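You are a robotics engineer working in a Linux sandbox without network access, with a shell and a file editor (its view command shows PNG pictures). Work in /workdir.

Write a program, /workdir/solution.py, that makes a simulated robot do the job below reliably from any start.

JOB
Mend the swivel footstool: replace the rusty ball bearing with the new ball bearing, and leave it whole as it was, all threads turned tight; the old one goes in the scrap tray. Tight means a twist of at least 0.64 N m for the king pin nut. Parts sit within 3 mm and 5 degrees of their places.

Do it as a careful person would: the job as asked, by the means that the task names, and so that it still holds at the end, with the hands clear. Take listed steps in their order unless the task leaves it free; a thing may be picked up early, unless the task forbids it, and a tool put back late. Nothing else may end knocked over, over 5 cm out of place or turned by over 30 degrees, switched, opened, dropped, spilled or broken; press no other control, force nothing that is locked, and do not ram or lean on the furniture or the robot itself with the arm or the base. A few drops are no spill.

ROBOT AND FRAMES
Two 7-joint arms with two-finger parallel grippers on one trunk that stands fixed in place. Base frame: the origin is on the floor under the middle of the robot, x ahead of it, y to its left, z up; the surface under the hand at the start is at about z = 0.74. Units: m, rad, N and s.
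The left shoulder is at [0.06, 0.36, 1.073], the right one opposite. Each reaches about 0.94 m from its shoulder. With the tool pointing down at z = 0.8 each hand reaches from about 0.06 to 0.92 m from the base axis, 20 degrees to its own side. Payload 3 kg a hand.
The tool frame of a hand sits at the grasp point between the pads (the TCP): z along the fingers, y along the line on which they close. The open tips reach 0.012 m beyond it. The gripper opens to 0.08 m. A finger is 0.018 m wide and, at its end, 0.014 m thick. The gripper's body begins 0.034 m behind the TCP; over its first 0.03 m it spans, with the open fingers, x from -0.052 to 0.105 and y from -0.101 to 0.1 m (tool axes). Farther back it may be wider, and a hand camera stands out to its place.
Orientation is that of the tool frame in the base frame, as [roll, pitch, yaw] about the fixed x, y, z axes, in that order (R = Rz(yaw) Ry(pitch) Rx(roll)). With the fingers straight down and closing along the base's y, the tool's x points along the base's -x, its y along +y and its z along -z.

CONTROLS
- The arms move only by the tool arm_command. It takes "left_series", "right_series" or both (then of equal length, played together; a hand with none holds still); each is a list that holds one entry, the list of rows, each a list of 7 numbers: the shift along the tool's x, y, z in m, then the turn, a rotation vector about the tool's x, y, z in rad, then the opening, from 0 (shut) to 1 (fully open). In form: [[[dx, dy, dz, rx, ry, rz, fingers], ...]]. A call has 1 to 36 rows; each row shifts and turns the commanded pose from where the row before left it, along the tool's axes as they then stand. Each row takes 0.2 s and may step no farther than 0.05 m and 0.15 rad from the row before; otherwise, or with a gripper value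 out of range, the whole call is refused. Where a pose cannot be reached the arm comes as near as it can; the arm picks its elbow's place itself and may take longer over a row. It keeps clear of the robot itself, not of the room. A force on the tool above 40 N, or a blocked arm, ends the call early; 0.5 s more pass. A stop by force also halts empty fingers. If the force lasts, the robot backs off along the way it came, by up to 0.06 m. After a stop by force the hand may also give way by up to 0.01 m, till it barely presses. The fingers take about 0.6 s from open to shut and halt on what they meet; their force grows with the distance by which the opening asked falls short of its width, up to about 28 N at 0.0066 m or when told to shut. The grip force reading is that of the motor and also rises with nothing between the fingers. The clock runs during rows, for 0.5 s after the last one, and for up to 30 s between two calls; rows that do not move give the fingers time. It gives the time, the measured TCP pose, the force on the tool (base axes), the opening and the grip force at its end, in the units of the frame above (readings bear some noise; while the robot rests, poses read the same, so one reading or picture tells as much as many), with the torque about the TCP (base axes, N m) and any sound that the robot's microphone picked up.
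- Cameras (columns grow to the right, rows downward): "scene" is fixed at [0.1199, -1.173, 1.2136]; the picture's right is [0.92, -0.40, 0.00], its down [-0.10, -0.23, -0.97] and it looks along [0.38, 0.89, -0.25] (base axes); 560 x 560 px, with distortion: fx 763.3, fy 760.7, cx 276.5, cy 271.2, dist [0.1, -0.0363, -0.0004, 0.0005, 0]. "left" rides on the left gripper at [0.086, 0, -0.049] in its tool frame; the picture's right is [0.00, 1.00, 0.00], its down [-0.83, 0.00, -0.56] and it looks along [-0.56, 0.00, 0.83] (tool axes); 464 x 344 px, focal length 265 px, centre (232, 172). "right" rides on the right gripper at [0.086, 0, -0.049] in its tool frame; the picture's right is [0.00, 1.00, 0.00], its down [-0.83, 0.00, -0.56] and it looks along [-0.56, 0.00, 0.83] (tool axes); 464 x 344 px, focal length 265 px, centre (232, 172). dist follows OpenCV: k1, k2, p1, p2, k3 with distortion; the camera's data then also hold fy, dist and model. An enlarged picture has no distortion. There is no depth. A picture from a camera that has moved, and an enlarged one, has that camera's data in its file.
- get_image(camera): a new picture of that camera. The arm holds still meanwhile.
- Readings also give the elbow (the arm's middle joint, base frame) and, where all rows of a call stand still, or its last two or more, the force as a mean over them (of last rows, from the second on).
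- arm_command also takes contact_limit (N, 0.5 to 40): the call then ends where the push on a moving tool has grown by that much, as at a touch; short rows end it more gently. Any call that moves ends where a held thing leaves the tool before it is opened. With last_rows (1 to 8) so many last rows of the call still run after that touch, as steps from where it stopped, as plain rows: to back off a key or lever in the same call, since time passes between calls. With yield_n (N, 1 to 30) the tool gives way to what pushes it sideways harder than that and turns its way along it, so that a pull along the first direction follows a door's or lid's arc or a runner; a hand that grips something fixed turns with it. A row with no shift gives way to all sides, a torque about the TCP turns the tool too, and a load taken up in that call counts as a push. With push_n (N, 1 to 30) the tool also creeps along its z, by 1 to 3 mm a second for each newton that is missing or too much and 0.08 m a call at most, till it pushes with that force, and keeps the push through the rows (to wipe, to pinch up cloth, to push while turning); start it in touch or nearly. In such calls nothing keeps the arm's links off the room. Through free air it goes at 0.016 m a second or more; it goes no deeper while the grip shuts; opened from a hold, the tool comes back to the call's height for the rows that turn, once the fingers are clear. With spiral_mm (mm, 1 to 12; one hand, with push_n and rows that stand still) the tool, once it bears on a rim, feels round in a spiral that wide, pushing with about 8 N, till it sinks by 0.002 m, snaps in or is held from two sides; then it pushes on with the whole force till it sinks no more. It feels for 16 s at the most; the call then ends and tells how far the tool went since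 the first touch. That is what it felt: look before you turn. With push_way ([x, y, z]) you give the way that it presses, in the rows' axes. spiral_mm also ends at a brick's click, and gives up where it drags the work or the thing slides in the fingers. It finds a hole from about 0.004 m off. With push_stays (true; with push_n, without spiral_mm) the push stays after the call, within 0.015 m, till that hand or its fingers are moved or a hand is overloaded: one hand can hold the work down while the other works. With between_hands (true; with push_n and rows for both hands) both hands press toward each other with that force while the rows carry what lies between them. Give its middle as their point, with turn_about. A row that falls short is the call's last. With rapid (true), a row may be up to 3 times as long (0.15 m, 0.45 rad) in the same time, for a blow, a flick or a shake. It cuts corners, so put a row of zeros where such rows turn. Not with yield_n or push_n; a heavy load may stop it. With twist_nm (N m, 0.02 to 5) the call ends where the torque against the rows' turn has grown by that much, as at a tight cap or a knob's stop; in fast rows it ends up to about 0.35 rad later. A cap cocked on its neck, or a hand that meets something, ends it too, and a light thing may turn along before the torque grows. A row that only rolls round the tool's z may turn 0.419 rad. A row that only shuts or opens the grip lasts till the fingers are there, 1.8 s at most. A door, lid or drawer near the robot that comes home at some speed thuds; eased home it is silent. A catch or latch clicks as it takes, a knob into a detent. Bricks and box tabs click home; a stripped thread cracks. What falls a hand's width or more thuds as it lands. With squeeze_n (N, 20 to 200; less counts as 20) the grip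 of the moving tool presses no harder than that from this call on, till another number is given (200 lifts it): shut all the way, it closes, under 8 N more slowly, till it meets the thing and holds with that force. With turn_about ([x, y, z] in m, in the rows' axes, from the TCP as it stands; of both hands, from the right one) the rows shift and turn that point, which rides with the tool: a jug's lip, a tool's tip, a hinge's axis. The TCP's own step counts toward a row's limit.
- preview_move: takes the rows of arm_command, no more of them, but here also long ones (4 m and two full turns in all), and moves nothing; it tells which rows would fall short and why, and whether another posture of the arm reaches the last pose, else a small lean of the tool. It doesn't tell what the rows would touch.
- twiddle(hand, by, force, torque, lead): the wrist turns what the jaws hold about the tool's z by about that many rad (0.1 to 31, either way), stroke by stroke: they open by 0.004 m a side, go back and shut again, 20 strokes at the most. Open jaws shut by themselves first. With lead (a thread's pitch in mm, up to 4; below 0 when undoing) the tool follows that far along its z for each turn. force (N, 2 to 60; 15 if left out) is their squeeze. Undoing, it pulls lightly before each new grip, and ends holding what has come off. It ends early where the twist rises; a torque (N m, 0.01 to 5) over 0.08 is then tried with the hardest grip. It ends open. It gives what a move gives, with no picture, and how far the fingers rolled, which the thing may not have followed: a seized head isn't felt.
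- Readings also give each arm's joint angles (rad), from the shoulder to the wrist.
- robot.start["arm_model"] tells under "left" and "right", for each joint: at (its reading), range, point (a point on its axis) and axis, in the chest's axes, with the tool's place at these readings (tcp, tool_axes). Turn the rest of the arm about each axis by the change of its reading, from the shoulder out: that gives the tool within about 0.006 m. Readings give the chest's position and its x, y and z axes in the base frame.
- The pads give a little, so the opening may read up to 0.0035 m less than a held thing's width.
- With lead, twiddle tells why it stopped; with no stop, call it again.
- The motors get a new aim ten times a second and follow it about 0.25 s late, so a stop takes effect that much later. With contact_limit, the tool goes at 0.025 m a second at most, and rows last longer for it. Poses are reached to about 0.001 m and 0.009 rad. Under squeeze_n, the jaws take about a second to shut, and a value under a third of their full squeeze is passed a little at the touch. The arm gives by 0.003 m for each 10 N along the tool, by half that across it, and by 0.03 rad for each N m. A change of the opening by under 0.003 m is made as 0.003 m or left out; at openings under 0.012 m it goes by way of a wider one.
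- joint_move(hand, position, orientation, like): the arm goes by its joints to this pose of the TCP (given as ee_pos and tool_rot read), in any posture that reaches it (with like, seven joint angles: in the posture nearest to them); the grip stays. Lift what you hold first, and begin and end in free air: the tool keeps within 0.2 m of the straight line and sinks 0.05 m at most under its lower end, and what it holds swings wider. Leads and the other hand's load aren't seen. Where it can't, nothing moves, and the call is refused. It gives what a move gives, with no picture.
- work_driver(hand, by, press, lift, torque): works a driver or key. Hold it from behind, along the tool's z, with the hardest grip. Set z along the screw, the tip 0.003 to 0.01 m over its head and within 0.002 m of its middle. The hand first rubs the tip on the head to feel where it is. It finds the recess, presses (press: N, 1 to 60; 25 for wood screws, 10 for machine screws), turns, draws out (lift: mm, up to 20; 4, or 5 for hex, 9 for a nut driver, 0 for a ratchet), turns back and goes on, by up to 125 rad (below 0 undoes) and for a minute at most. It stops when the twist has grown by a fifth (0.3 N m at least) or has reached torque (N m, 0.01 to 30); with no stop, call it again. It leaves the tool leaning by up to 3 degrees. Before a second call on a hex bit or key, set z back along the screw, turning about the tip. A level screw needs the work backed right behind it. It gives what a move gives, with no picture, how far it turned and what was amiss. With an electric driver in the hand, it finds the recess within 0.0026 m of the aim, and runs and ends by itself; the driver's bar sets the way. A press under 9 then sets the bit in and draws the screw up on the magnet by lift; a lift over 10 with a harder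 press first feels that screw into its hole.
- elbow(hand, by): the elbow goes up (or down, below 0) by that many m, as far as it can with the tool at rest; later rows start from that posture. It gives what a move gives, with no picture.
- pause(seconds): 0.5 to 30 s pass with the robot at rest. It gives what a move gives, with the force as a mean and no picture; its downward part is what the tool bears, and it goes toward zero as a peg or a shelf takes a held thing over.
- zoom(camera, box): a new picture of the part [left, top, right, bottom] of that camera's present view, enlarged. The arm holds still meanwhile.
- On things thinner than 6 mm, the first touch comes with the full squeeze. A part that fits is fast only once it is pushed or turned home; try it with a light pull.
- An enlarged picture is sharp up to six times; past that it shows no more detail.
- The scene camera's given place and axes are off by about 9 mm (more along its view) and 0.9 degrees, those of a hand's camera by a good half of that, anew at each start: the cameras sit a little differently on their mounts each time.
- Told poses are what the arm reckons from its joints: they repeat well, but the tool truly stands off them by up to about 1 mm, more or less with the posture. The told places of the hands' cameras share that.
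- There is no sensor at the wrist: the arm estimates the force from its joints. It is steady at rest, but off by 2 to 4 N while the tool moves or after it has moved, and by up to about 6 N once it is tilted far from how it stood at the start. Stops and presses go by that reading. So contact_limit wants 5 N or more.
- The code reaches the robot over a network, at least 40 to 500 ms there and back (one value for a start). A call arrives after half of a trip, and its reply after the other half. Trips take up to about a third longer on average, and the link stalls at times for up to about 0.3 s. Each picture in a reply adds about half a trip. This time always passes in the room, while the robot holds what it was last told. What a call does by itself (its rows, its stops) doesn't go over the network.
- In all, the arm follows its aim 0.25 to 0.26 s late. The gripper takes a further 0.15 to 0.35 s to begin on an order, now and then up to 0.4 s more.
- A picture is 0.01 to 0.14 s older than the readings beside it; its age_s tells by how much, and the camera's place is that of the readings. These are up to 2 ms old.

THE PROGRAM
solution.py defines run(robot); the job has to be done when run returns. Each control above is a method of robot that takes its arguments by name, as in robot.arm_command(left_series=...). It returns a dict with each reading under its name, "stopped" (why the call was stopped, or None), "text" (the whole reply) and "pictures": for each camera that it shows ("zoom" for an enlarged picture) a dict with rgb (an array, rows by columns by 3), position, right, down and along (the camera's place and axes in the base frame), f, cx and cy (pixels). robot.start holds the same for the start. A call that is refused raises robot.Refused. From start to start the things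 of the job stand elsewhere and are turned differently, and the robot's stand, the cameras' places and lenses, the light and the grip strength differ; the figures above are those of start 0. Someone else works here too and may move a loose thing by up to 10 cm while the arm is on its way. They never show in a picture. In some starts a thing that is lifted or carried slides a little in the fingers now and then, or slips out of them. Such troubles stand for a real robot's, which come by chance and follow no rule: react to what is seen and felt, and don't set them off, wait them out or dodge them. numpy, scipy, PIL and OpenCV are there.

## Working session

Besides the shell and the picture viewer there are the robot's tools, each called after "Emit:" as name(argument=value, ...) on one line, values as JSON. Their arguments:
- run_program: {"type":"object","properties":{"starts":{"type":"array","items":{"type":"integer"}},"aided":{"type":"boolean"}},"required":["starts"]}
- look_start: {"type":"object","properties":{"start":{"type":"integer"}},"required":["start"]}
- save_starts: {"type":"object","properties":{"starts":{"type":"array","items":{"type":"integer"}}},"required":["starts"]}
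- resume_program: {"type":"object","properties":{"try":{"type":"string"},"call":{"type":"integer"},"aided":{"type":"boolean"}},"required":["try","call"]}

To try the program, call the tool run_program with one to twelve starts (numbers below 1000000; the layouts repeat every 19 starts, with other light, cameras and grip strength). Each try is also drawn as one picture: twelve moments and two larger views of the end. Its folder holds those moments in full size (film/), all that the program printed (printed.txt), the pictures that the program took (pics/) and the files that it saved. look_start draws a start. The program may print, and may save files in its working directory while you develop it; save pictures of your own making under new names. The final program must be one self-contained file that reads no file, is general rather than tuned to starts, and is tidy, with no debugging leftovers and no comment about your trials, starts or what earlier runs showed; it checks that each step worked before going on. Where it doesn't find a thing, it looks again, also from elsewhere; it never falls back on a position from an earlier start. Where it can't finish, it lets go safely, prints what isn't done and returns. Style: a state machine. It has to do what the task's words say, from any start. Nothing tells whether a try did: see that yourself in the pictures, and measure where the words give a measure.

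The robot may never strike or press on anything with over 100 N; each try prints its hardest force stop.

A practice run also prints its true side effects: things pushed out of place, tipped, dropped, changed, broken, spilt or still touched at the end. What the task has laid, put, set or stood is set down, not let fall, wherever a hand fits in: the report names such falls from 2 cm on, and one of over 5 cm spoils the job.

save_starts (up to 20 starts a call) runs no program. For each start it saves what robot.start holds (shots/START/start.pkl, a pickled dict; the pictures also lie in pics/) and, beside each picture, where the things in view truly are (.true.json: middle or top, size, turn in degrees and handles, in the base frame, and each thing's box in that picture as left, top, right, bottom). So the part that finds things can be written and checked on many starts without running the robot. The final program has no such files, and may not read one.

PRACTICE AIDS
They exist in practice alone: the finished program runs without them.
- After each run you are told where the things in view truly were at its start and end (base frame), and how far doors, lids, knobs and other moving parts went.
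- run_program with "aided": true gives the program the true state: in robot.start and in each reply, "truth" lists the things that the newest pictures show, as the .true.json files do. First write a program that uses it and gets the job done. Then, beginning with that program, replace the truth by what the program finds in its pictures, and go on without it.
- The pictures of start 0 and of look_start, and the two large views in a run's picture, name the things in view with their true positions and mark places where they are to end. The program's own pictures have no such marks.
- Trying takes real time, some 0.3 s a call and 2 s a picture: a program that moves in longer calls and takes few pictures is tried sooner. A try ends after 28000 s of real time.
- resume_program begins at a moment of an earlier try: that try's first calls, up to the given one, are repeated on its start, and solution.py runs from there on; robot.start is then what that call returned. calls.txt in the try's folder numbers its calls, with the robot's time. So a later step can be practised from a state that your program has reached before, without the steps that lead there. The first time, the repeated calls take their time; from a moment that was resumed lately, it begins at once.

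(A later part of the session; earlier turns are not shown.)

```bash
cd /workdir && wc -l src/* && cat src/p0_head.py src/p3*.py
```

```text
    83 src/p0_head.py
   196 src/p1_shapes.py
   227 src/p2_vision.py
   168 src/p3_arm.py
    73 src/p4_table.py
   602 src/p5_bench.py
   733 src/p6_job.py
  2082 total
"""Mend the swivel footstool: swap its rusty ball bearing for the new one.

The left hand does the work on the stool. The right hand steadies the stool
against the spanner and carries what lies out of the left hand's reach. Things
are found by matching their outlines in the pictures of the hand cameras.

Poses are 4x4 matrices. A thing's frame lies in the middle of its top face. A
hand's frame lies at its TCP, z toward the wrist and x away from its camera.
"""
import math
from collections import Counter, namedtuple
from contextlib import suppress
from itertools import product, takewhile
from math import pi, radians

import cv2
import numpy as np
from scipy.ndimage import gaussian_filter1d
from scipy.spatial import KDTree
from scipy.spatial.transform import Rotation


# ---------------------------------------------------------------- poses

def pose(x=0.0, y=0.0, z=0.0, yaw=0.0, pitch=0.0):
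    cos, sin, cos_pitch, sin_pitch = math.cos(yaw), math.sin(yaw), math.cos(pitch), math.sin(pitch)
    return np.array([[cos * cos_pitch, -sin, cos * sin_pitch, x], [sin * cos_pitch, cos, sin * sin_pitch, y],
                     [-sin_pitch, 0.0, cos_pitch, z], [0.0, 0.0, 0.0, 1.0]])


def from_twist(twist):
    """The pose of a shift followed by a rotation vector."""
    matrix = np.eye(4)
    matrix[:3, :3] = Rotation.from_rotvec(twist[3:]).as_matrix()
    matrix[:3, 3] = twist[:3]
    return matrix


def to_twist(matrix):
    return np.r_[matrix[:3, 3], Rotation.from_matrix(matrix[:3, :3]).as_rotvec()]


def inverse(matrix):
    return np.linalg.inv(matrix)


def transform(matrix, points):
    return np.asarray(points, float) @ matrix[:3, :3].T + matrix[:3, 3]


def raised(matrix, height):
    return pose(z=height) @ matrix


def yaw_of(matrix):
    return math.atan2(matrix[1, 0] - matrix[0, 1], matrix[0, 0] + matrix[1, 1])


def tilt_of(matrix):
    return math.acos(np.clip(matrix[2, 2], -1.0, 1.0))


def level(matrix):
    return pose(*matrix[:3, 3], yaw_of(matrix))


def wrap(angle, period=2 * pi):
    return (angle + period / 2) % period - period / 2


def distance(a, b):
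    """The horizontal distance between two poses."""
    return float(np.linalg.norm(a[:2, 3] - b[:2, 3]))


def angle_between(a, b):
    return math.acos(np.clip(((a[:3, :3] * b[:3, :3]).sum() - 1) / 2, -1.0, 1.0))


def bearing_to(origin, point):
    return math.atan2(point[1] - origin[1], point[0] - origin[0])


# ---------------------------------------------------------------- arms

class Setback(Exception):
    """A step went wrong in a way that a fresh attempt may mend."""


class Lost(Setback):
    """The thing in hand has slipped out of the fingers."""


class Arm:
    """One arm with its gripper and camera."""

    TOOL_AXES = np.array([-1.0, 1.0, -1.0])
    WRIST_BEHIND, WRIST_ASIDE = 0.207, 0.088
    FULL_OPENING = 0.08

    def __init__(self, robot, side, team):
        start = robot.start
        model = start["arm_model"][side]
        self.robot, self.side, self.team = robot, side, team
        self.shoulder = start["chest position"] + np.array(model["point"][1]) @ np.array(start["chest axes"])
        self.roll_sense = np.sign(model["axis"][6][2])
        self.roll_range = np.sort(np.array(model["range"][6]) * self.roll_sense)
        self.read(robot.pause(seconds=0.5))
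        self.aim = self.pose
        self.opening = self.FULL_OPENING
        self.camera = Camera(robot.get_image(camera=side)["pictures"][side], self.pose)
        self.load = self.held = None
        self.makeshift = False
        self.midline = 0.0
        team.append(self)

    def read(self, reply):
        side = self.side
        self.pose = pose(*reply[f"{side}_ee_pos"])
        self.pose[:3, :3] = Rotation.from_euler("xyz", reply[f"{side}_tool_rot"]).as_matrix() * self.TOOL_AXES
        self.force = np.array(reply[f"{side}_contact_force"])
        self.torque = np.array(reply[f"{side}_ft_torque"])
        self.width = reply[f"{side}_gripper_width"]
        self.squeeze = reply[f"{side}_grip_force"]
        self.last_joint = reply[f"{side}_joint angles"][6] * self.roll_sense
        self.elbow = np.array(reply[f"{side}_elbow"])

    def take_reply(self, reply):
        """Takes in the readings of both arms; a stop sets every aim to the measured pose."""
        DBG.reply = reply  #dbg
        for arm in self.team:
            arm.read(reply)
            if reply["stopped"]:
                arm.aim = arm.pose
        if reply["stopped"] and "as much as was asked" not in reply["stopped"]: log(self.side, "STOP", reply["stopped"][:150], fmt(self.pose), self.force)  #dbg
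        if "sound" in reply["text"].lower() or "hear" in reply["text"].lower(): log("SOUND", [l for l in reply["text"].splitlines() if "sound" in l.lower() or "hear" in l.lower()])  #dbg
        if abs(self.elbow_aside()) > 0.17: log("ELBOW", self.side, "%.3f" % self.elbow_aside(), fmt(self.pose), reply[self.side + "_joint angles"])  #dbg
        if self.load and self.width < self.load.width - 0.008:
            lost, self.load = self.load, None
            lost.lose(self.pose)
            lost.on_stool = False
            self.aim = self.pose
            raise Lost(f"the {lost.name} slipped out of the fingers")
        return reply["stopped"]

    def roll(self, hand, near=None):
        """The wrist's last joint at this pose, as the hand's turn away from the arm's direction."""
        near = self.roll_range.mean() if near is None else near
        return near + wrap(yaw_of(hand) - bearing_to(self.shoulder, hand[:3, 3]) - near)

    def stretch(self, hand):
        """How far the wrist is from the shoulder at this pose."""
        axis = hand[:3, 2]
        span = hand[:3, 3] + self.WRIST_BEHIND * axis - self.shoulder
        along = span @ axis
        return math.hypot(along, np.linalg.norm(span - along * axis) - self.WRIST_ASIDE)

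    def reaches(self, hand, stretch=0.70, margin=0.12):
        low, high = self.roll_range
        return 0.27 < self.stretch(hand) < stretch and low + margin < self.roll(hand) < high - margin

    def elbow_aside(self):
        """How far the elbow stands to the left of the upright plane through shoulder and wrist."""
        wrist = transform(self.pose, (0, 0, self.WRIST_BEHIND))
        return (self.elbow - self.shoulder) @ pose(yaw=bearing_to(self.shoulder, wrist))[:3, 1]

    def raise_elbow(self):
        """Brings the elbow back on top if it has swung out, where it could meet the room."""
        if abs(self.elbow_aside()) > 0.12:
            self.take_reply(self.robot.elbow(hand=self.side, by=0.3))
            self.aim = self.pose

    def gripping(self, place, grip):
        """The pose at which the fingers, whose middle lies a little off the TCP, close evenly."""
        return place @ grip @ pose(y=-self.midline)

    def short_of(self, hand):
        """How far the hand has yet to go along its axis to this pose."""
        return (self.pose - hand)[:3, 3] @ hand[:3, 2]

    def route(self, goal, step):
        """Poses on a straight way to the goal, turning the way that the wrist allows."""
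        first = self.roll(self.aim, self.last_joint)
        last = self.roll(goal, first) if abs(self.roll(goal, first) - first) < 0.2 else self.roll(goal)
        ends = []
        for hand, roll in ((self.aim, first), (goal, last)):
            yaw = bearing_to(self.shoulder, hand[:3, 3]) + roll
            ends.append(np.r_[hand[:3, 3], yaw, to_twist(pose(yaw=-yaw) @ hand)[3:]])
        change = ends[1] - ends[0]
        turn = abs(change[3]) + np.linalg.norm(change[4:])
        count = max(1, math.ceil(max(np.linalg.norm(change[:3]) / step, turn / 0.14)))
        stops = (ends[0] + change * k / count for k in range(1, count + 1))
        return [pose(*stop[:4]) @ from_twist(np.r_[0, 0, 0, stop[4:]]) for stop in stops]

    def play(self, poses, **options):
        """Runs through the poses; gives the reason if the robot stopped on the way."""
        poses = [*poses, poses[-1]]
        for first in range(0, len(poses), 36):
            rows = []
            for hand in poses[first:first + 36]:
                twist = to_twist(inverse(self.aim) @ hand) * np.tile(self.TOOL_AXES, 2)
                rows.append([*twist.tolist(), self.opening / self.FULL_OPENING])
                self.aim = hand
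            stopped = self.take_reply(self.robot.arm_command(**{f"{self.side}_series": [rows]}, **options))
            if "out of reach" in DBG.reply["text"]: log("REACH", self.side, fmt(self.aim), fmt(self.pose), [v for k, v in DBG.reply.items() if "out of reach" in k])  #dbg
            if stopped:
                return stopped
            miss = to_twist(inverse(self.aim) @ self.pose)
            give = np.linalg.norm(self.force) / 1200
            if np.linalg.norm(miss[:3]) > 0.015 + give or np.linalg.norm(miss[3:]) > 0.1:
                log("SHORT", self.side, fmt(self.aim), fmt(self.pose), DBG.reply[self.side + "_joint angles"])  #dbg
                self.aim = self.pose
                raise Setback(f"the {self.side} arm fell short of its way")
        return None

    def go(self, goal, step=None):
        """Moves through free air."""
        stopped = self.play(self.route(goal, step or (0.03 if self.load else 0.045)))
        if stopped:
            raise Setback(f"the {self.side} arm was stopped: {stopped}")

    def settle(self, goal, within=0.0004):
        """Goes to the goal and works off the error that the arm is left with."""
        self.go(goal)
        for _ in range(5):
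            miss = to_twist(inverse(self.pose) @ goal)
            if np.linalg.norm(miss[:3]) < within and np.linalg.norm(miss[3:]) < 0.01:
                break
            self.go(self.aim @ from_twist(0.8 * miss))

    def feel(self, shift, limit=6.0, step=0.002):
        """Shifts the hand slowly; tells whether it touched something on the way."""
        return bool(self.play(self.route(pose(*shift) @ self.aim, step), contact_limit=limit))

    def feel_to(self, height, limit=6.0, step=0.002):
        return self.feel((0, 0, height - self.pose[2, 3]), limit, step)

    def set_fingers(self, opening):
        self.opening = float(np.clip(opening, 0.0, self.FULL_OPENING))
        self.play([self.aim] * 2)

    def look(self, points=None):
        """A picture of the hand camera, enlarged on the given points where that helps."""
        return self.look_into(None if points is None else self.camera.zoom_box(self.pose, points))

    def look_into(self, box):
        reply = self.robot.zoom(camera=self.side, box=box) if box else self.robot.get_image(camera=self.side)
        DBG.picture(reply, self)  #dbg
        return View(reply["pictures"]["zoom" if box else self.side], self.camera, self.pose, self.width)
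```

```bash
cd /workdir && cat src/p4*.py src/p5*.py
```

```text
# ---------------------------------------------------------------- the table

TABLE = 0.74


def tint(colours):
    """Colour without brightness: log red and log blue over green."""
    logs = np.log(np.asarray(colours, np.float32) + 8.0)
    return logs[..., ::2] - logs[..., 1:2]


class TableMap:
    """Where the table has been seen to be bare, and where only low things lie on it."""

    CELL = 0.005

    def __init__(self):
        x, y = np.meshgrid(np.arange(0.1, 1.2, self.CELL), np.arange(-0.7, 0.9, self.CELL), indexing="ij")
        self.points = np.dstack([x, y, np.full_like(x, TABLE)])
        self.bare, self.low = np.zeros((2, *x.shape), bool)

    def add(self, view):
        """Marks the large even patch that has the colour most common in this view."""
        pixels = view.project(self.points)
        seen = view.in_sight(pixels)
        colours = cv2.medianBlur(view.sample(pixels, cv2.medianBlur(view.image, 5)), 3)
        tints = tint(colours)
        counts, reds, blues = np.histogram2d(*tints[seen].T, bins=40, range=[[-1, 1], [-1, 1]])
        counts = cv2.GaussianBlur(counts, (0, 0), 1.0) * (blues[None, :-1] > reds[:-1, None] + 0.08)
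        red, blue = np.unravel_index(counts.argmax(), counts.shape)
        alike = np.linalg.norm(tints - [reds[red] + 0.025, blues[blue] + 0.025], axis=2) < 0.19
        logs = np.log(colours + 8.0)
        contrast = cv2.morphologyEx(logs, cv2.MORPH_GRADIENT, np.ones((3, 3))).max(2)
        _, patches = cv2.connectedComponents((seen & alike & (contrast < 0.12)).astype(np.uint8), connectivity=4)
        sizes = np.bincount(patches[patches > 0], minlength=2)
        patch = (patches == sizes.argmax()) & (patches > 0)
        if patch.any():
            view.camera.table_tints.append(np.median(tints[patch], axis=0))
        self.bare |= cv2.morphologyEx(patch.astype(np.uint8), cv2.MORPH_CLOSE, np.ones((5, 5))) > 0

    def streaks(self, view):
        """The thin things that this view shows on open table, each as the points that it covers."""
        image = view.image.astype(np.uint8)
        ground = cv2.medianBlur(image, 41)
        pixels = view.project(self.points)
        contrast = view.sample(pixels, cv2.dilate(cv2.absdiff(image, ground), np.ones((5, 5)))).max(2)
        count, patches = cv2.connectedComponents((view.in_sight(pixels) & (contrast > 30)).astype(np.uint8))
        off_colour = tint(view.sample(pixels, ground)) - np.median(view.camera.table_tints, axis=0)
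        open_table = (self.bare | self.low) & (np.linalg.norm(off_colour, axis=2) < 0.15)
        masks = (patches == patch for patch in range(1, count))
        return [self.points[mask] for mask in masks if open_table[mask].mean() > 0.9]

    def within(self, centre, radius):
        return np.linalg.norm(self.points[..., :2] - centre[:2], axis=2) < radius

    def under(self, thing, margin=0.0):
        return np.any([self.within(transform(thing.place, (x, 0, 0)), radius + margin)
                       for x, radius in thing.footprint], axis=0)

    def clearance(self, free):
        """A function that gives the distance from points to the nearest cell that is not free."""
        distances = cv2.distanceTransform(free.astype(np.uint8), cv2.DIST_L2, 5) * self.CELL

        def at(points):
            cells = np.round((np.asarray(points)[..., :2] - self.points[0, 0, :2]) / self.CELL).astype(int)
            cells = np.clip(cells, 0, np.array(free.shape) - 1)
            return distances[cells[..., 0], cells[..., 1]]
        return at

    def room(self):
        return self.clearance(self.bare | self.low)


# ---------------------------------------------------------------- finding and handling

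PIN_TOP = 0.884
TIPS = 0.012
TIP_GAP = 0.0016
HAND_RADIUS = 0.115
HAND_OUTLINE = [(x, side * y, 0) for side in (-1, 1)
                for x, y in ((0.052, 0.03), (0.032, 0.1), (-0.032, 0.1), (-0.105, 0.03))]
LEDGES = (TABLE, TABLE + 0.035, TABLE + 0.125)
SURE = 0.55

# How far a pose may stray from the expected one: along x, y, z, and about them.
UPRIGHT = [0.01, 0.01, 0.0001, 0.001, 0.001, 0.1]
LYING = [0.01, 0.01, 0.0015, 0.01, 0.01, 0.1]
ROUGHLY = [0.01, 0.01, 0.008, 0.02, 0.02, 0.1]
ASKEW = [0.015, 0.015, 0.015, 0.15, 0.15, 0.15]
IN_HAND = [0.005, 0.001, 0.003, 0.01, 0.1, 0.03]
PIVOTED = [0.005, 0.001, 0.0001, 0.01, 0.1, 0.03]


class Stuck(Exception):
    """The job cannot go on."""


def tip_height(hand, opening):
    """The height of the fingertips' lowest corner."""
    corners = list(product((-0.009, 0.009), (-opening / 2 - 0.014, opening / 2 + 0.014), [-TIPS]))
    return transform(hand, corners)[:, 2].min()


def hand_room(hand, width, opening, points):
    """The least gap to the table or these points, for a hand that comes in along its axis and shuts to this width."""
    x, y, z = transform(inverse(hand), points).T
    parts = ((-0.01, 0.01, width / 2 or -1, opening / 2 + 0.016, -TIPS),
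             (-0.011, 0.011, -1, opening / 2 + 0.035, 0.015),
             (-0.033, 0.033, -1, 0.1, 0.034), (-0.105, 0.052, -1, 0.035, 0.034))
    gaps = [np.max([back - x, x - front, inner - abs(y), abs(y) - outer, bottom - z], axis=0).min()
            for back, front, inner, outer, bottom in parts]
    return min(*gaps, transform(hand @ pose(z=0.034), HAND_OUTLINE)[:, 2].min() - TABLE - 0.004)


class Bench:
    """The two arms, the things on the table, and the ways to find and move them."""

    def __init__(self, robot):
        self.robot = robot
        self.arms = []
        self.left, self.right = Arm(robot, "left", self.arms), Arm(robot, "right", self.arms)
        self.table = TableMap()
        self.stool = None
        self.lookouts = [(arm, pose(x, y, 1.08, 0, radians(pitch))) for arm, x, y, pitch in (
            (self.left, 0.48, 0.36, 34), (self.left, 0.68, 0.28, 26),
            (self.right, 0.48, -0.16, 34), (self.right, 0.68, -0.14, 26))]

        leaning = [(tilt, 0) for tilt in (15, 30, 45, 60, 80)]
        self.seat = Thing("seat", SEAT, 0.046, 0.002, 2 * pi, [(0, 0.12)], seated=0.025, detail=SLOTS,
                          grips=[pose(z=-0.008, yaw=yaw) for yaw in (0, pi)], width=0.030, standoff=0.11,
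                          tumbles=product((12, 25, 38, 52), range(0, 180, 20)))
        self.nut = Thing("nut", NUT, 0.0082, 0.0004, pi / 3, [(0, 0.04)], seated=0.0,
                         grips=[pose(z=0.005, yaw=pi / 6)], width=0.017, standoff=0.045, tumbles=[(30, 0), (90, 0)])
        self.cross = Thing("cross", CROSS, 0.008, 0.0012, pi / 2, [(0, 0.095)], seated=-0.009, standoff=0.1,
                           grips=[pose(z=0.005, yaw=(k + 0.5) * pi / 2) for k in range(4)], width=0.052,
                           tumbles=product((12, 25, 40, 55), (0, 30, 60)))
        self.ring = Thing("ring", RING, 0.009, 0.0007, 0, [(0, 0.057)], seated=-0.017,
                          grips=[pose(z=0.0042)], width=0.056, tumbles=leaning)
        self.rusty, self.new = (Thing(name, BEARING, 0.009, 0.0007, 0, [(0, 0.054)], seated=-0.027,
                                      grips=[pose(z=0.0042)], width=0.050, tumbles=leaning)
                                for name in ("rusty bearing", "new bearing"))
        self.spanner = Spanner()
        self.tray = Thing("tray", TRAY, 0.025, 0.0015, pi, [(0, 0.085)])
        self.pin = Thing("king pin", PIN, 0.0, 0.0003, 0, [(0, 0.12)], seated=0.0)
        self.base = Thing("base", FEET, 0.03, 0.002, pi / 2, [(0, 0.14)])
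        self.things = [self.seat, self.nut, self.cross, self.ring, self.rusty, self.new, self.spanner, self.tray,
                       self.pin]

    # ---- getting about

    def other(self, arm):
        return self.right if arm is self.left else self.left

    def holder(self, thing):
        return next((arm for arm in self.arms if arm.load is thing), None)

    def safe_height(self, arm):
        """The height at which the hand and its load pass over everything on the table."""
        tops = [thing.points()[:, 2].max() for thing in self.things if thing.place is not None]
        return max([PIN_TOP, *tops]) + (0.08 if arm.load is self.seat else 0.051)

    def travel(self, arm, goal):
        """Goes up, across above everything on the table, and down to the goal."""
        height = self.safe_height(arm)
        if distance(arm.aim, goal) > 0.03 or angle_between(arm.aim, goal) > 0.3:
            if arm.aim[2, 3] < height - 0.005:
                arm.go(raised(arm.aim, height - arm.aim[2, 3]))
            arm.raise_elbow()
            arm.go(raised(goal, max(0.0, height - goal[2, 3])))
            arm.aim = arm.pose
        if np.linalg.norm(to_twist(inverse(arm.aim) @ goal)) > 0.005 or (not arm.load and
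                                                                         abs(arm.width - arm.opening) > 0.004):
            arm.go(goal)
            arm.aim = arm.pose

    def park(self, arm):
        rest = pose(0.36, math.copysign(0.45, arm.shoulder[1]), 1.06)
        if distance(arm.aim, rest) > 0.02:
            self.travel(arm, rest)

    def use(self, arm, goal):
        """Brings an arm to the goal, with the other one out of its way."""
        self.park(self.other(arm))
        self.travel(arm, goal)

    def over(self, arm, point, height, roll=0.0):
        """The hand's pose straight over a point, with its wrist rolled this far from the middle."""
        return pose(*point[:2], point[2] + height, bearing_to(arm.shoulder, point) + roll)

    # ---- room on the table

    def lying(self, but=None):
        return [thing for thing in self.things if thing.place is not None and not thing.on_stool and thing is not but]

    def is_askew(self, thing):
        """Tells whether a loose thing leans, or lies on top of another."""
        return not thing.on_stool and (tilt_of(thing.place) > 0.01
                                       or thing.place[2, 3] > TABLE + thing.height + 0.001)

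    def obstacles(self, but):
        """Points on the stool's base and on all the other things whose places are known."""
        others = [thing for thing in self.things if thing.place is not None and thing is not but]
        return np.vstack([transform(pose(*self.stool[:3, 3], yaw_of(self.base.place)), BASE_BODY),
                          *(transform(thing.place, SEAT_BODY) for thing in others if thing is self.seat),
                          *(thing.points() for thing in others)])

    def headroom(self, but=None):
        """The distance from points to whatever may stand tall enough to meet a lowered hand."""
        low = self.table.bare | self.table.low
        low &= ~self.table.within(self.stool[:3, 3], 0.115 if self.seat.on_stool else 0.09)
        if self.seat in self.lying(but):
            low &= ~self.table.under(self.seat)
        return self.table.clearance(low)

    def rate_hands(self, arm, hands, thing, width, opening):
        """A cost for each pose of the hand at the thing: low where it has room, endless where it cannot go."""
        headroom, obstacles = self.headroom(thing), self.obstacles(thing)
        costs = np.full(len(hands), np.inf)
        for index, hand in enumerate(hands):
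            above = hand @ pose(z=thing.standoff)
            way_in = [hand] + [raised(above, rise) for rise in np.arange(0.0, max(0.01, 0.99 - above[2, 3]), 0.03)]
            if tilt_of(hand) > radians(56) or not arm.reaches(hand) or not arm.reaches(way_in[-1], 0.712):
                continue
            cost = 0.1 * abs(arm.roll(hand)) + 3 * tilt_of(hand)
            cost += sum(angle_between(hand, failed) < radians(25) for failed in thing.failed_grips)
            if not thing.on_stool:
                room = min(hand_room(stop, width, opening, obstacles) for stop in [raised(hand, 0.03), *way_in])
                if room < -0.001 or tip_height(hand, opening) < TABLE - 0.003:
                    continue
                cost += 150 * max(0.0, 0.008 - room)
            if hand[2, 3] < TABLE + 0.08:
                cost += 40 * max(0.0, 0.04 - headroom(transform(hand, HAND_OUTLINE)).min())
            costs[index] = cost
        return costs

    def free_spot(self, thing, holder, taker):
        """A bare place on the table where one arm can lay the thing and another, or it, can take it up."""
        free = self.table.bare & ~self.table.within(self.stool[:3, 3], 0.15)
        for other in self.lying(thing):
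            free &= ~self.table.under(other)
        space, headroom = self.table.clearance(free), self.headroom(thing)
        aside = (-0.25, 0.3) if thing is self.seat else (-0.12, 0.18)
        wish = self.stool[:2, 3] + aside if holder is taker is self.left else np.array([0.46, 0.0])
        points = self.table.points[::3, ::3].reshape(-1, 3)
        points = points[(headroom(points) > HAND_RADIUS + 0.015) & (space(points) > 0.04)]
        for point in points[np.argsort(np.linalg.norm(points[:, :2] - wish, axis=1))]:
            for roll in sorted(np.arange(-pi, pi, pi / 6), key=abs):
                laid = self.over(holder, point, 0.0, roll) @ holder.held
                place = pose(*laid[:2, 3], TABLE + thing.height, yaw_of(laid))
                if (all(space(transform(place, (x, 0, 0))) > radius + 0.01 for x, radius in thing.footprint)
                        and holder.reaches(place @ inverse(holder.held), 0.68, 0.3)
                        and any(taker.reaches(turned @ grip, 0.68, 0.5)
                                for turned in thing.alike(place) for grip in thing.grips)):
                    return place
        raise Stuck(f"there is no free place for the {thing.name}")

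    # ---- looking

    def sight(self, arm, thing, guess, reach=0.01, span=0.08, spread=LYING, shape=None, heights=(0.0,), least=SURE):
        """Looks for the thing close to a guess, from where the hand is now."""
        view = arm.look(surroundings(shape or thing.shape, guess, reach))
        cell = max(thing.cell, view.pixel_size(guess[:3, 3]))
        guesses = [guess @ pose(z=height, yaw=turn) for turn in thing.turns(cell, span) for height in heights]
        found = locate(view, shape or thing.shape, guesses, reach, cell, spread)
        if shape is None and found.quality > 0.4:
            found = self.right_way_round(thing, found, cell, spread)
        log("sight", arm.side, thing.name, fmt(found.place), "q%.2f" % found.quality, "off", np.round(1000 * (found.place - guess)[:3, 3], 1), DBG.true(thing.name))  #dbg
        return found if found.quality >= least and self.has_its_colour(thing, found) else None

    def right_way_round(self, thing, found, cell, spread):
        """The seat's two ends look nearly alike, and so do the spanner's two faces: takes the better fit."""
        if thing is self.seat:
            shape, guess = thing.shape, found.place @ pose(yaw=pi)
        elif thing is self.spanner:
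            shape, guess = carried(thing.shape, MIRROR), found.place
        else:
            return found
        other = locate(found.edges.view, shape, [guess @ pose(yaw=turn) for turn in (-0.02, 0, 0.02)],
                       0.008, cell, spread)
< truncated lines 280-405 >
...03, -0.1)):
            yield from ((arm, pose(*shift) @ lookout) for arm, lookout in self.lookouts)

    def search(self, thing):
        """Searches for a thing whose place is not known; one that was on the stool may have fallen off."""
        for arm, stand in self.search_stands(thing):
            if not arm.load:
                arm.opening = arm.FULL_OPENING
            self.use(arm, stand)
            if self.scan(arm, thing, arm.camera.calibrated and bool(thing.tumbles) and not thing.on_stool):
                return
        if not (thing.on_stool and thing.tumbles and self.stool is not None):
            raise Stuck(f"the {thing.name} is nowhere to be seen")
        thing.on_stool = False
        self.search(thing)

    def calibrate(self, arm, thing, shape, stands, height_spread):
        """Finds how the camera sits on the hand, from views of one thing taken from all round it."""
        camera, edge_sets, place = arm.camera, [], thing.place
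        spread = [0.05, 0.05, height_spread, 0.003, 0.003, 0.2]
        reach, heights = (0.004, (0.0,)) if camera.calibrated else (0.02, (-0.007, 0.0, 0.007))
        for roll, back, height in stands:
            middle = transform(place, shape.points.mean(0) * [1, 1, 0])
            hand = self.over(arm, middle, height, radians(roll)) @ pose(back)
            if arm.reaches(hand):
                arm.go(hand) if edge_sets else self.use(arm, hand)
                found = self.sight(arm, thing, place, reach, 0.04, ROUGHLY, shape, heights)
                if found:
                    edge_sets.append(found.edges)
                    for softness in (30, 8, 2):
                        place = solve(edge_sets, place, thing.place, spread, softness, camera)
        if len(edge_sets) >= 4:
            edge_sets = [find_edges(edges.view, shape, place, thing.cell) for edges in edge_sets]
            place = solve(edge_sets, place, thing.place, spread, 1.0, camera)
        log("calibrated", arm.side, camera.mount * 1000, fmt(place), [round(float(e.quality), 2) for e in edge_sets])  #dbg
        if len(edge_sets) < 4 or np.median([edges.quality for edges in edge_sets]) < 0.35:
            camera.mount = camera.expected_mount
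            thing.lose(thing.place)
            raise Setback(f"the views of the {thing.name} do not agree")
        camera.calibrated, camera.expected_mount = True, camera.mount
        camera.mount_spread = np.array([0.001] * 3 + [0.004] * 3)
        self.note(thing, place)

    def sight_load(self, arm):
        """The pose of the thing in hand, in the hand's frame, or None if it is not to be seen."""
        thing = arm.load
        shape = carried(thing.detail, arm.held)
        view = arm.look(surroundings(shape, arm.pose, 0.006))
        spread, slides = (PIVOTED, [0.0]) if thing is self.spanner else (IN_HAND, np.arange(-0.006, 0.003, 0.002))
        for drops, pitches in (([0.0], [0]), (slides, range(-24, 25, 3))):
            guesses = [view.hand @ pose(z=drop, pitch=radians(pitch)) for drop in drops for pitch in pitches]
            found = locate(view, shape, guesses, 0.007, min(thing.cell, 0.0007), spread, min(len(guesses), 8))
            if found.quality > 0.8:
                break
        slide = inverse(view.hand) @ found.place
        log("grip", thing.name, fmt(slide @ arm.held), "q%.2f" % found.quality, "slide", np.round(1000 * slide[:3, 3], 1), "%.1f°" % math.degrees(to_twist(slide)[4]), "w", arm.width, DBG.true(thing.name))  #dbg
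        return slide @ arm.held if found.quality >= 0.4 else None

    def check_grip(self, arm):
        """Notes how the thing sits in the fingers, since it may have slid; tells whether it was seen."""
        held = self.sight_load(arm)
        if held is not None:
            arm.held = held
            if arm.load is not self.spanner:
                arm.midline = float(np.clip(held[1, 3], -0.003, 0.003))
        return held is not None

    # ---- taking and laying down

    def plan_grip(self, arm, thing, grips, goals=None):
        """The thing's pose and the one of these grips with which the arm takes it best, and reaches the goals."""
        options = [(place, grip) for grip in grips if all(arm.reaches(goal @ grip) for goal in goals or ())
                   for place in thing.alike(thing.place)]
        costs = self.rate_hands(arm, [place @ grip for place, grip in options], thing, thing.width,
                                min(thing.width + 0.018, arm.FULL_OPENING))
        return options[costs.argmin()] if np.isfinite(costs).any() else None

    def plan_taking(self, arm, thing, goals):
        """Which hand takes the thing up and how: this one if it can, with a proper grip rather than a makeshift."""
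        for grips, taker in product((thing.grips, thing.makeshift_grips()), (arm, self.other(arm))):
            plan = self.plan_grip(taker, thing, grips, goals if taker is arm and grips is thing.grips else None)
            if plan:
                return taker, *plan
        return None

    def take(self, arm, thing, place, grip):
        """Looks at the thing once more from close by, and grips it."""
        makeshift = all(angle_between(grip, proper) > 0.01 for proper in thing.grips)
        thing.failed_grips.append(place @ grip)
        arm.opening = min(thing.width + 0.018, arm.FULL_OPENING)
        self.use(arm, place @ grip @ pose(z=thing.standoff))
        thing.place = place
        self.confirm(arm, thing)
        if angle_between(thing.place, place) > radians(10):
            arm.go(raised(arm.aim, 0.02))
            return
        hand = arm.gripping(thing.place, grip) @ pose(z=-0.002 if self.is_askew(thing) else 0.0)
        hand = raised(hand, max(0.0, TABLE + TIP_GAP - tip_height(hand, arm.opening)))
        self.lower_fingers(arm, thing, hand, 0.025 if thing is self.seat else thing.height + 0.006)
        held = inverse(arm.pose) @ thing.place
        arm.set_fingers(0.0)
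        log("closed on", thing.name, arm.width, arm.squeeze, fmt(held), arm.force)  #dbg
        if not -0.004 < arm.width - thing.width < 0.005:
            arm.set_fingers(thing.width + 0.018)
            arm.go(arm.aim @ pose(z=thing.standoff))
            raise Setback(f"the fingers missed the {thing.name}")
        arm.load, arm.held, arm.makeshift = thing, held, makeshift
        thing.failed_grips = []
        if thing.home is None:
            thing.home = thing.place

    def lower_fingers(self, arm, thing, hand, depth):
        """Lowers the open fingers round the thing by this depth, feeling for anything in their way."""
        arm.settle(hand @ pose(z=depth), 0.0007)
        for _ in range(2):
            touched = arm.feel(-hand[:3, 2] * arm.short_of(hand), 6.0, 0.0012)
            if not touched or arm.short_of(hand) < 0.0035:
                log("lowered", touched, "%.1f" % (1000 * arm.short_of(hand)), "tips %.1f" % (1000 * (tip_height(arm.pose, arm.opening) - TABLE)))  #dbg
                if touched:
                    arm.go(arm.pose @ pose(z=0.0012))
                return
        arm.go(arm.aim @ pose(z=0.04))
        raise Setback(f"the fingers came down on top of the {thing.name}")

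    def lift(self, arm):
        """Draws the thing just gripped straight up, off the table or the king pin."""
        thing = arm.load
        top = arm.pose[2, 3] + (0.025 + max(0.0, thing.height - thing.seated) if thing.on_stool else 0.033)
        for _ in range(4):
            if not arm.feel_to(top, 15.0, 0.004):
                was_loose, thing.place, thing.on_stool = not thing.on_stool, None, False
                if was_loose:
                    self.carry_clear(arm)
                return
        arm.go(raised(thing.place @ inverse(arm.held), 0.001), 0.002)
        self.release(arm)
        raise Setback(f"the {thing.name} does not come away")

    def carry_clear(self, arm):
        """Brings a fallen thing out from under the top of the stool, and level again."""
        load = arm.aim @ arm.held
        points = np.vstack([transform(load, arm.load.shape.points), transform(arm.aim, HAND_OUTLINE)])
        gap = np.linalg.norm(points[:, :2] - self.stool[:2, 3], axis=1).min()
        if gap < 0.1 and points[:, 2].min() < PIN_TOP - 0.02:
            outward = pose(yaw=bearing_to(self.stool[:3, 3], arm.aim[:3, 3]))[:3, 0]
            arm.feel(outward * (0.1 - gap), 15.0, 0.005)
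        if tilt_of(load) > radians(15):
            arm.go(raised(arm.aim, max(0.0, self.safe_height(arm) - arm.aim[2, 3])))
            arm.go(level(arm.aim @ arm.held) @ inverse(arm.held))

    def release(self, arm):
        """Opens the fingers and draws the hand up to where it sees the thing."""
        thing, arm.load = arm.load, None
        thing.place = level(arm.pose @ arm.held)
        arm.set_fingers(thing.width + 0.012)
        arm.go(raised(arm.aim, 0.02), 0.007)
        arm.go(raised(arm.aim, thing.standoff - 0.02))

    def set_down(self, arm, place):
        """Lays the thing in hand at the place, lowering it until it is borne or the fingertips are all but down."""
        thing = arm.load
        self.use(arm, raised(place @ inverse(arm.held), 0.04))
        self.check_grip(arm)
        hand = place @ inverse(arm.held)
        slack = tip_height(hand, thing.width) - (place[2, 3] - thing.height) - TIP_GAP + 0.0005
        arm.go(raised(hand, 0.012))
        for _ in range(3):
            touched = arm.feel_to(hand[2, 3] - min(slack, 0.012), 6.0, 0.0015)
            if not touched or arm.pose[2, 3] < hand[2, 3] + 0.003:
                break
        log("set down", thing.name, touched, "%.1f" % (1000 * (arm.pose[2, 3] - hand[2, 3])), fmt(place))  #dbg
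        if arm.pose[2, 3] > hand[2, 3] + 0.009 if touched else slack > 0.012:
            self.table.bare &= ~self.table.within(place[:3, 3], 0.06)
            arm.go(raised(hand, 0.04))
            raise Setback(f"the {thing.name} finds no rest there")
        self.release(arm)
        thing.place[2, 3] = place[2, 3]
        self.confirm(arm, thing)

    def put_aside(self, arm, taker=None):
        self.set_down(arm, self.free_spot(arm.load, arm, taker or arm))

    def way_out(self, thing):
        """The shift that brings a thing best into the open; one that stands on edge is tipped over."""
        points, others = thing.points()[::2, :2], KDTree(self.obstacles(thing)[:, :2])
        ways, lengths = [pose(yaw=yaw)[:3, 0] for yaw in np.arange(0, 2 * pi, pi / 12)], (0.03, 0.05, 0.08)
        if tilt_of(thing.place) > radians(72):
            ways, lengths = [way for way in ways if abs(way @ thing.place[:3, 2]) > 0.85], (0.03,)

        def worth(shift):
            gaps = [np.minimum(others.query(points + share * shift[:2])[0], 0.06) for share in (0.3, 0.65, 1.0)]
            remote = np.linalg.norm(points.mean(0) + shift[:2] - (0.5, 0.2))
            return np.mean(gaps) + np.min(gaps, axis=1).mean() - 0.3 * max(0.25, remote)

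        return max((way * length for way in ways for length in lengths), key=worth)

    def drag(self, thing):
        """Presses the shut fingertips on a thing that they cannot get round, and draws it into the open."""
        points, shift = thing.points(), self.way_out(thing)
        middle = points.mean(0)
        spots = middle + 0.7 * (points[::len(points) // 14] - middle)
        options = []
        for arm in (arm for arm in self.arms if not arm.load):
            hands = [self.over(arm, spot, TIPS + 0.002, roll) @ pose(pitch=radians(lean))
                     for spot in spots for roll in np.arange(-pi, pi, pi / 6) for lean in (0, -18, 25)]
            hands = [hand for hand in hands if arm.reaches(pose(*shift) @ hand)]
            costs = self.rate_hands(arm, hands, thing, 0.0, 0.0)
            options += [(cost + 30 * np.linalg.norm(np.cross(hand[:3, 3] - middle, shift / np.linalg.norm(shift))[2]),
                         arm, hand) for cost, hand in zip(costs, hands) if np.isfinite(cost)]
        if not options:
            raise Stuck(f"the {thing.name} is out of reach")
        _, arm, hand = min(options, key=lambda option: option[0])
        log("drag", thing.name, fmt(thing.place), arm.side, fmt(hand), shift * 1000)  #dbg
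        near = points[np.linalg.norm(points[:, :2] - hand[:2, 3], axis=1) < 0.035]
        arm.opening = 0.0
        self.use(arm, hand @ pose(z=thing.standoff))
        arm.go(hand @ pose(z=near[:, 2].max(initial=0.0) + TIPS + 0.008 - hand[2, 3]))
        if arm.feel(-hand[:3, 2] * (arm.short_of(hand) + 0.006), 6.0, 0.0015):
            log("pressed", fmt(arm.pose), arm.force)  #dbg
            arm.play(arm.route(pose(*shift) @ arm.aim, 0.003), push_n=8.0, contact_limit=20.0)
            log("dragged", fmt(arm.pose), arm.force)  #dbg
        thing.lose(pose(*shift) @ thing.place)
        thing.failed_grips = []
        arm.aim = arm.pose
        arm.go(arm.aim @ pose(z=thing.standoff), 0.01)

    def carrier(self, thing, places):
        """An arm that can lay the thing at one of the places, and the first such place."""
        for arm in sorted(self.arms, key=lambda arm: arm.load is not thing):
            grips = [inverse(arm.held)] if arm.load is thing else thing.grips
            for place in places:
                if any(arm.reaches(place @ grip) and arm.reaches(raised(place @ grip, 0.2)) for grip in grips):
                    return arm, place
        raise Stuck(f"the place for the {thing.name} is out of reach")

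    def fetch(self, arm, thing, goals=None, lift=True):
        """Gets the thing into this hand; from out of its reach it comes by way of a nearer spot."""
        for _ in range(12):
            holder = self.holder(thing)
            if holder is arm and not arm.makeshift and all(
                    arm.reaches(goal @ inverse(arm.held), 0.71, 0.05) for goal in goals or ()):
                return
            if holder:
                self.put_aside(holder, arm)
            elif arm.load:
                self.put_aside(arm)
            elif thing.place is None:
                self.search(thing)
            else:
                self.pick_up(arm, thing, goals, lift)
        raise Setback(f"the {thing.name} has not come to hand")

    def pick_up(self, arm, thing, goals=None, lift=True):
        """Takes the thing with this hand or else the other.

        Where neither gets a grip on it, a loose cross that is in the way comes off, or the thing is dragged clear.
        """
        plan = self.plan_taking(arm, thing, goals)
        if plan and (thing.on_stool or len(thing.failed_grips) < 3):
            taker, place, grip = plan
            self.take(taker, thing, place, grip)
            if taker.load and (lift or not thing.on_stool):
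                self.lift(taker)
        elif thing.on_stool:
            raise Stuck(f"the {thing.name} is out of reach")
        elif self.cross.on_stool and not self.nut.on_stool and distance(thing.place, self.stool) < 0.17:
            self.pick_up(self.left, self.cross)
        else:
            self.drag(thing)
```

```bash
cd /workdir && sed -n 195,340p src/p5_bench.py
```

```text
        return found if found.quality >= least and self.has_its_colour(thing, found) else None

    def right_way_round(self, thing, found, cell, spread):
        """The seat's two ends look nearly alike, and so do the spanner's two faces: takes the better fit."""
        if thing is self.seat:
            shape, guess = thing.shape, found.place @ pose(yaw=pi)
        elif thing is self.spanner:
            shape, guess = carried(thing.shape, MIRROR), found.place
        else:
            return found
        other = locate(found.edges.view, shape, [guess @ pose(yaw=turn) for turn in (-0.02, 0, 0.02)],
                       0.008, cell, spread)
        log("other way", thing.name, "%.2f against %.2f" % (other.quality, found.quality))  #dbg
        if other.quality < found.quality + 0.04:
            return found
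        if thing is self.spanner:
            thing.turn_over()
        return other

    def has_its_colour(self, thing, found):
        """Tells the round parts apart: the old bearing is brown, the new one golden, the ring grey."""
        if thing not in (self.ring, self.rusty, self.new):
            return True
        view = found.edges.view
        face = tint(view.sample(view.project(transform(found.place, arc(22.5e-3, 24)[0]))))
        red, blue = np.median(face, axis=0) - np.median(view.camera.table_tints, axis=0)
        brown = red > max(0.25, -0.8 * blue)
        log("tint", thing.name, "%.2f %.2f" % (red, blue))  #dbg
        return brown if thing is self.rusty else not brown and (blue < -0.12 if thing is self.new else blue > -0.4)

    def note(self, thing, place):
        """Notes a thing's pose; if it lies flat on the table as far as a camera can tell, it is taken to do so."""
        if thing.on_stool or tilt_of(place) < radians(3):
            place = level(place)
            if abs(place[2, 3] - TABLE - thing.height) < 0.003:
                place[2, 3] = TABLE + thing.height
        thing.place = place

    def confirm(self, arm, thing):
        """Makes sure that the thing is still where it was, and notes its exact place."""
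        found = self.sight(arm, thing, thing.place, 0.015, spread=ASKEW if self.is_askew(thing) else LYING)
        if not found:
            thing.lose(thing.place)
            raise Setback(f"the {thing.name} is not where it was")
        turn = 0.0 if thing.period else yaw_of(inverse(found.place) @ thing.place)
        self.note(thing, found.place @ pose(yaw=turn))

    def tiles(self, arm, thing):
        """Nine overlapping parts of the camera's view, each as a picture and a point in its middle."""
        camera, whole = arm.camera, arm.look() if thing.cell > 0.0005 else None
        for corner in product(range(3), repeat=2):
            corner = np.array(corner) * camera.size // 4
            view = whole or arm.look_into([*corner.tolist(), *(corner + camera.size // 2).tolist()])
            yield view, transform(view.pose(), [*((corner + camera.size / 4 - camera.centre) / camera.focal), 1])

    def candidates(self, tiles, thing, rests, spread):
        """The best fits of the thing in the tiles, in any of these poses, best first and one for each place."""
        cell, centre = 2.5 * thing.cell, thing.shape.points.mean(0)
        apart = 0.3 * np.ptp(thing.shape.points[:, 0])
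        matches = []
        for view, middle in tiles:
            guesses = [pose(*view.at_height(middle, rest[2, 3])[:2]) @ rest @ pose(*-centre[:2]) for rest in rests]
            guesses = [guess for guess in guesses if view.faces(thing.shape, guess) > 0.35]
            if guesses:
                reach = 0.3 * (view.pose()[2, 3] - rests[0][2, 3])
                matches += [(*found, view) for found in match(view, thing.shape, guesses, 0.9 * reach, cell)]
        fits, spots = [], np.zeros((0, 3))
        for score, guess, view in sorted(matches, key=lambda found: -found[0]):
            spot = view.at_height(transform(guess, centre), TABLE)
            if score < 0.3 or len(fits) == 40:
                break
            if (np.linalg.norm(spots - spot, axis=1) < apart).sum() < 5 and not self.is_taken(view, spot, thing):
                fit = refine(view, thing.shape, guess, cell, spread)
                fits.append(refine(view, thing.shape, fit.place, max(thing.cell, view.pixel_size(spot)), spread))
                spots = np.vstack([spots, spot])
        order = sorted(range(len(fits)), key=lambda index: -fits[index].quality)
        return [fits[index] for rank, index in enumerate(order)
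                if not (np.linalg.norm(spots[order[:rank]] - spots[index], axis=1) < apart).any()]

    def is_taken(self, view, spot, thing):
        """Tells whether a round part is looked for where the stool's cup or another round part is seen."""
        if thing.period or thing.on_stool:
            return False
        known = [other.place[:3, 3] for other in (self.ring, self.rusty, self.new) if other.place is not None]
        if self.stool is not None:
            known.append(self.stool[:3, 3] - [0, 0, 0.036])
        return any(np.linalg.norm(view.at_height(point, TABLE) - spot) < 0.01 for point in known)

    def scan(self, arm, thing, fallen=False):
        """Searches the camera's whole view for the thing; after a fall it may lean, or lie on top of another."""
        tiles, cell = list(self.tiles(arm, thing)), 2.5 * thing.cell
        flat = thing.flat_rests(cell)
        ground = PIN_TOP + thing.seated - thing.height if thing.on_stool else TABLE
        rounds = [([raised(rest, ground) for rest in flat], ROUGHLY, 0.75 if fallen else SURE)]
        if fallen:
            rounds.append(([raised(rest, ledge) for ledge in LEDGES for rest in flat + thing.tipped_rests(cell)
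                            if ledge == TABLE or tilt_of(rest) < radians(20)], ASKEW, 0.62))
        for rests, spread, least in rounds:
            for fit in self.candidates(tiles, thing, rests, spread)[:3]:
                log("candidate", thing.name, fmt(fit.place), "q%.2f" % fit.quality)  #dbg
                found = fit.quality > 0.35 and self.sight(arm, thing, fit.place, 0.006, 0.03, spread, least=least)
                if found and (spread is ROUGHLY or self.can_rest(thing, found.place)):
                    self.note(thing, found.place if fallen else pose(*found.place[:2, 3], ground + thing.height,
                                                                     yaw_of(found.place)))
                    self.table.low |= self.table.under(thing, 0.09 if thing.on_stool else 0.01)
                    return True
        return fallen and thing is self.spanner and self.scan_edgewise(tiles[0][0])

    def can_rest(self, thing, place):
        """Tells whether a pose lies over open table, and not below it."""
        points = transform(place, thing.shape.points)
        return points[:, 2].min() > TABLE - 0.008 and self.table.room()(points.mean(0)) > 0.02

    def scan_edgewise(self, view):
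        """Looks for the spanner standing on edge, when it shows as a mere streak of its length."""
        for points in self.table.streaks(view):
            corners = cv2.boxPoints(cv2.minAreaRect(points[:, :2].astype(np.float32)))
            across, along = sorted(corners[[0, 2]] - corners[1], key=np.linalg.norm)
            if 0.2 < np.linalg.norm(along) < 0.25 and np.linalg.norm(across) < 0.055:
                middle = view.at_height(points.mean(0), TABLE + 0.018)
                self.spanner.place = self.spanner.on_edge(middle, bearing_to((0, 0), along))
                log("edgewise", fmt(self.spanner.place), middle * 1000, np.linalg.norm(along), np.linalg.norm(across), DBG.true("spanner"))  #dbg
                return True
        return False

    def search_stands(self, thing):
        """Places to search from: first round where the thing was last seen, then all over the table."""
        if thing.last_seen is not None:
            room = self.table.room()
            for shift in ((0, 0), (-0.14, 0), (0, 0.2), (0, -0.2), (0.14, 0)):
                target = np.r_[thing.last_seen[:2, 3] + shift, 1.05]
                arm = min(self.arms, key=lambda arm: np.linalg.norm(target - arm.shoulder) + 0.2 * bool(arm.load))
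                for point in np.linspace(target, (0.5, 0.1, 1.05), 10):
                    stand = self.over(arm, point, 0.0) @ pose(pitch=radians(24))
                    if room(point) > HAND_RADIUS and arm.reaches(stand):
                        yield arm, stand
                        break
        for shift in ((0, 0), (-0.03, 0.1), (-0.03, -0.1)):
            yield from ((arm, pose(*shift) @ lookout) for arm, lookout in self.lookouts)

    def search(self, thing):
        """Searches for a thing whose place is not known; one that was on the stool may have fallen off."""
        for arm, stand in self.search_stands(thing):
            if not arm.load:
                arm.opening = arm.FULL_OPENING
            self.use(arm, stand)
```

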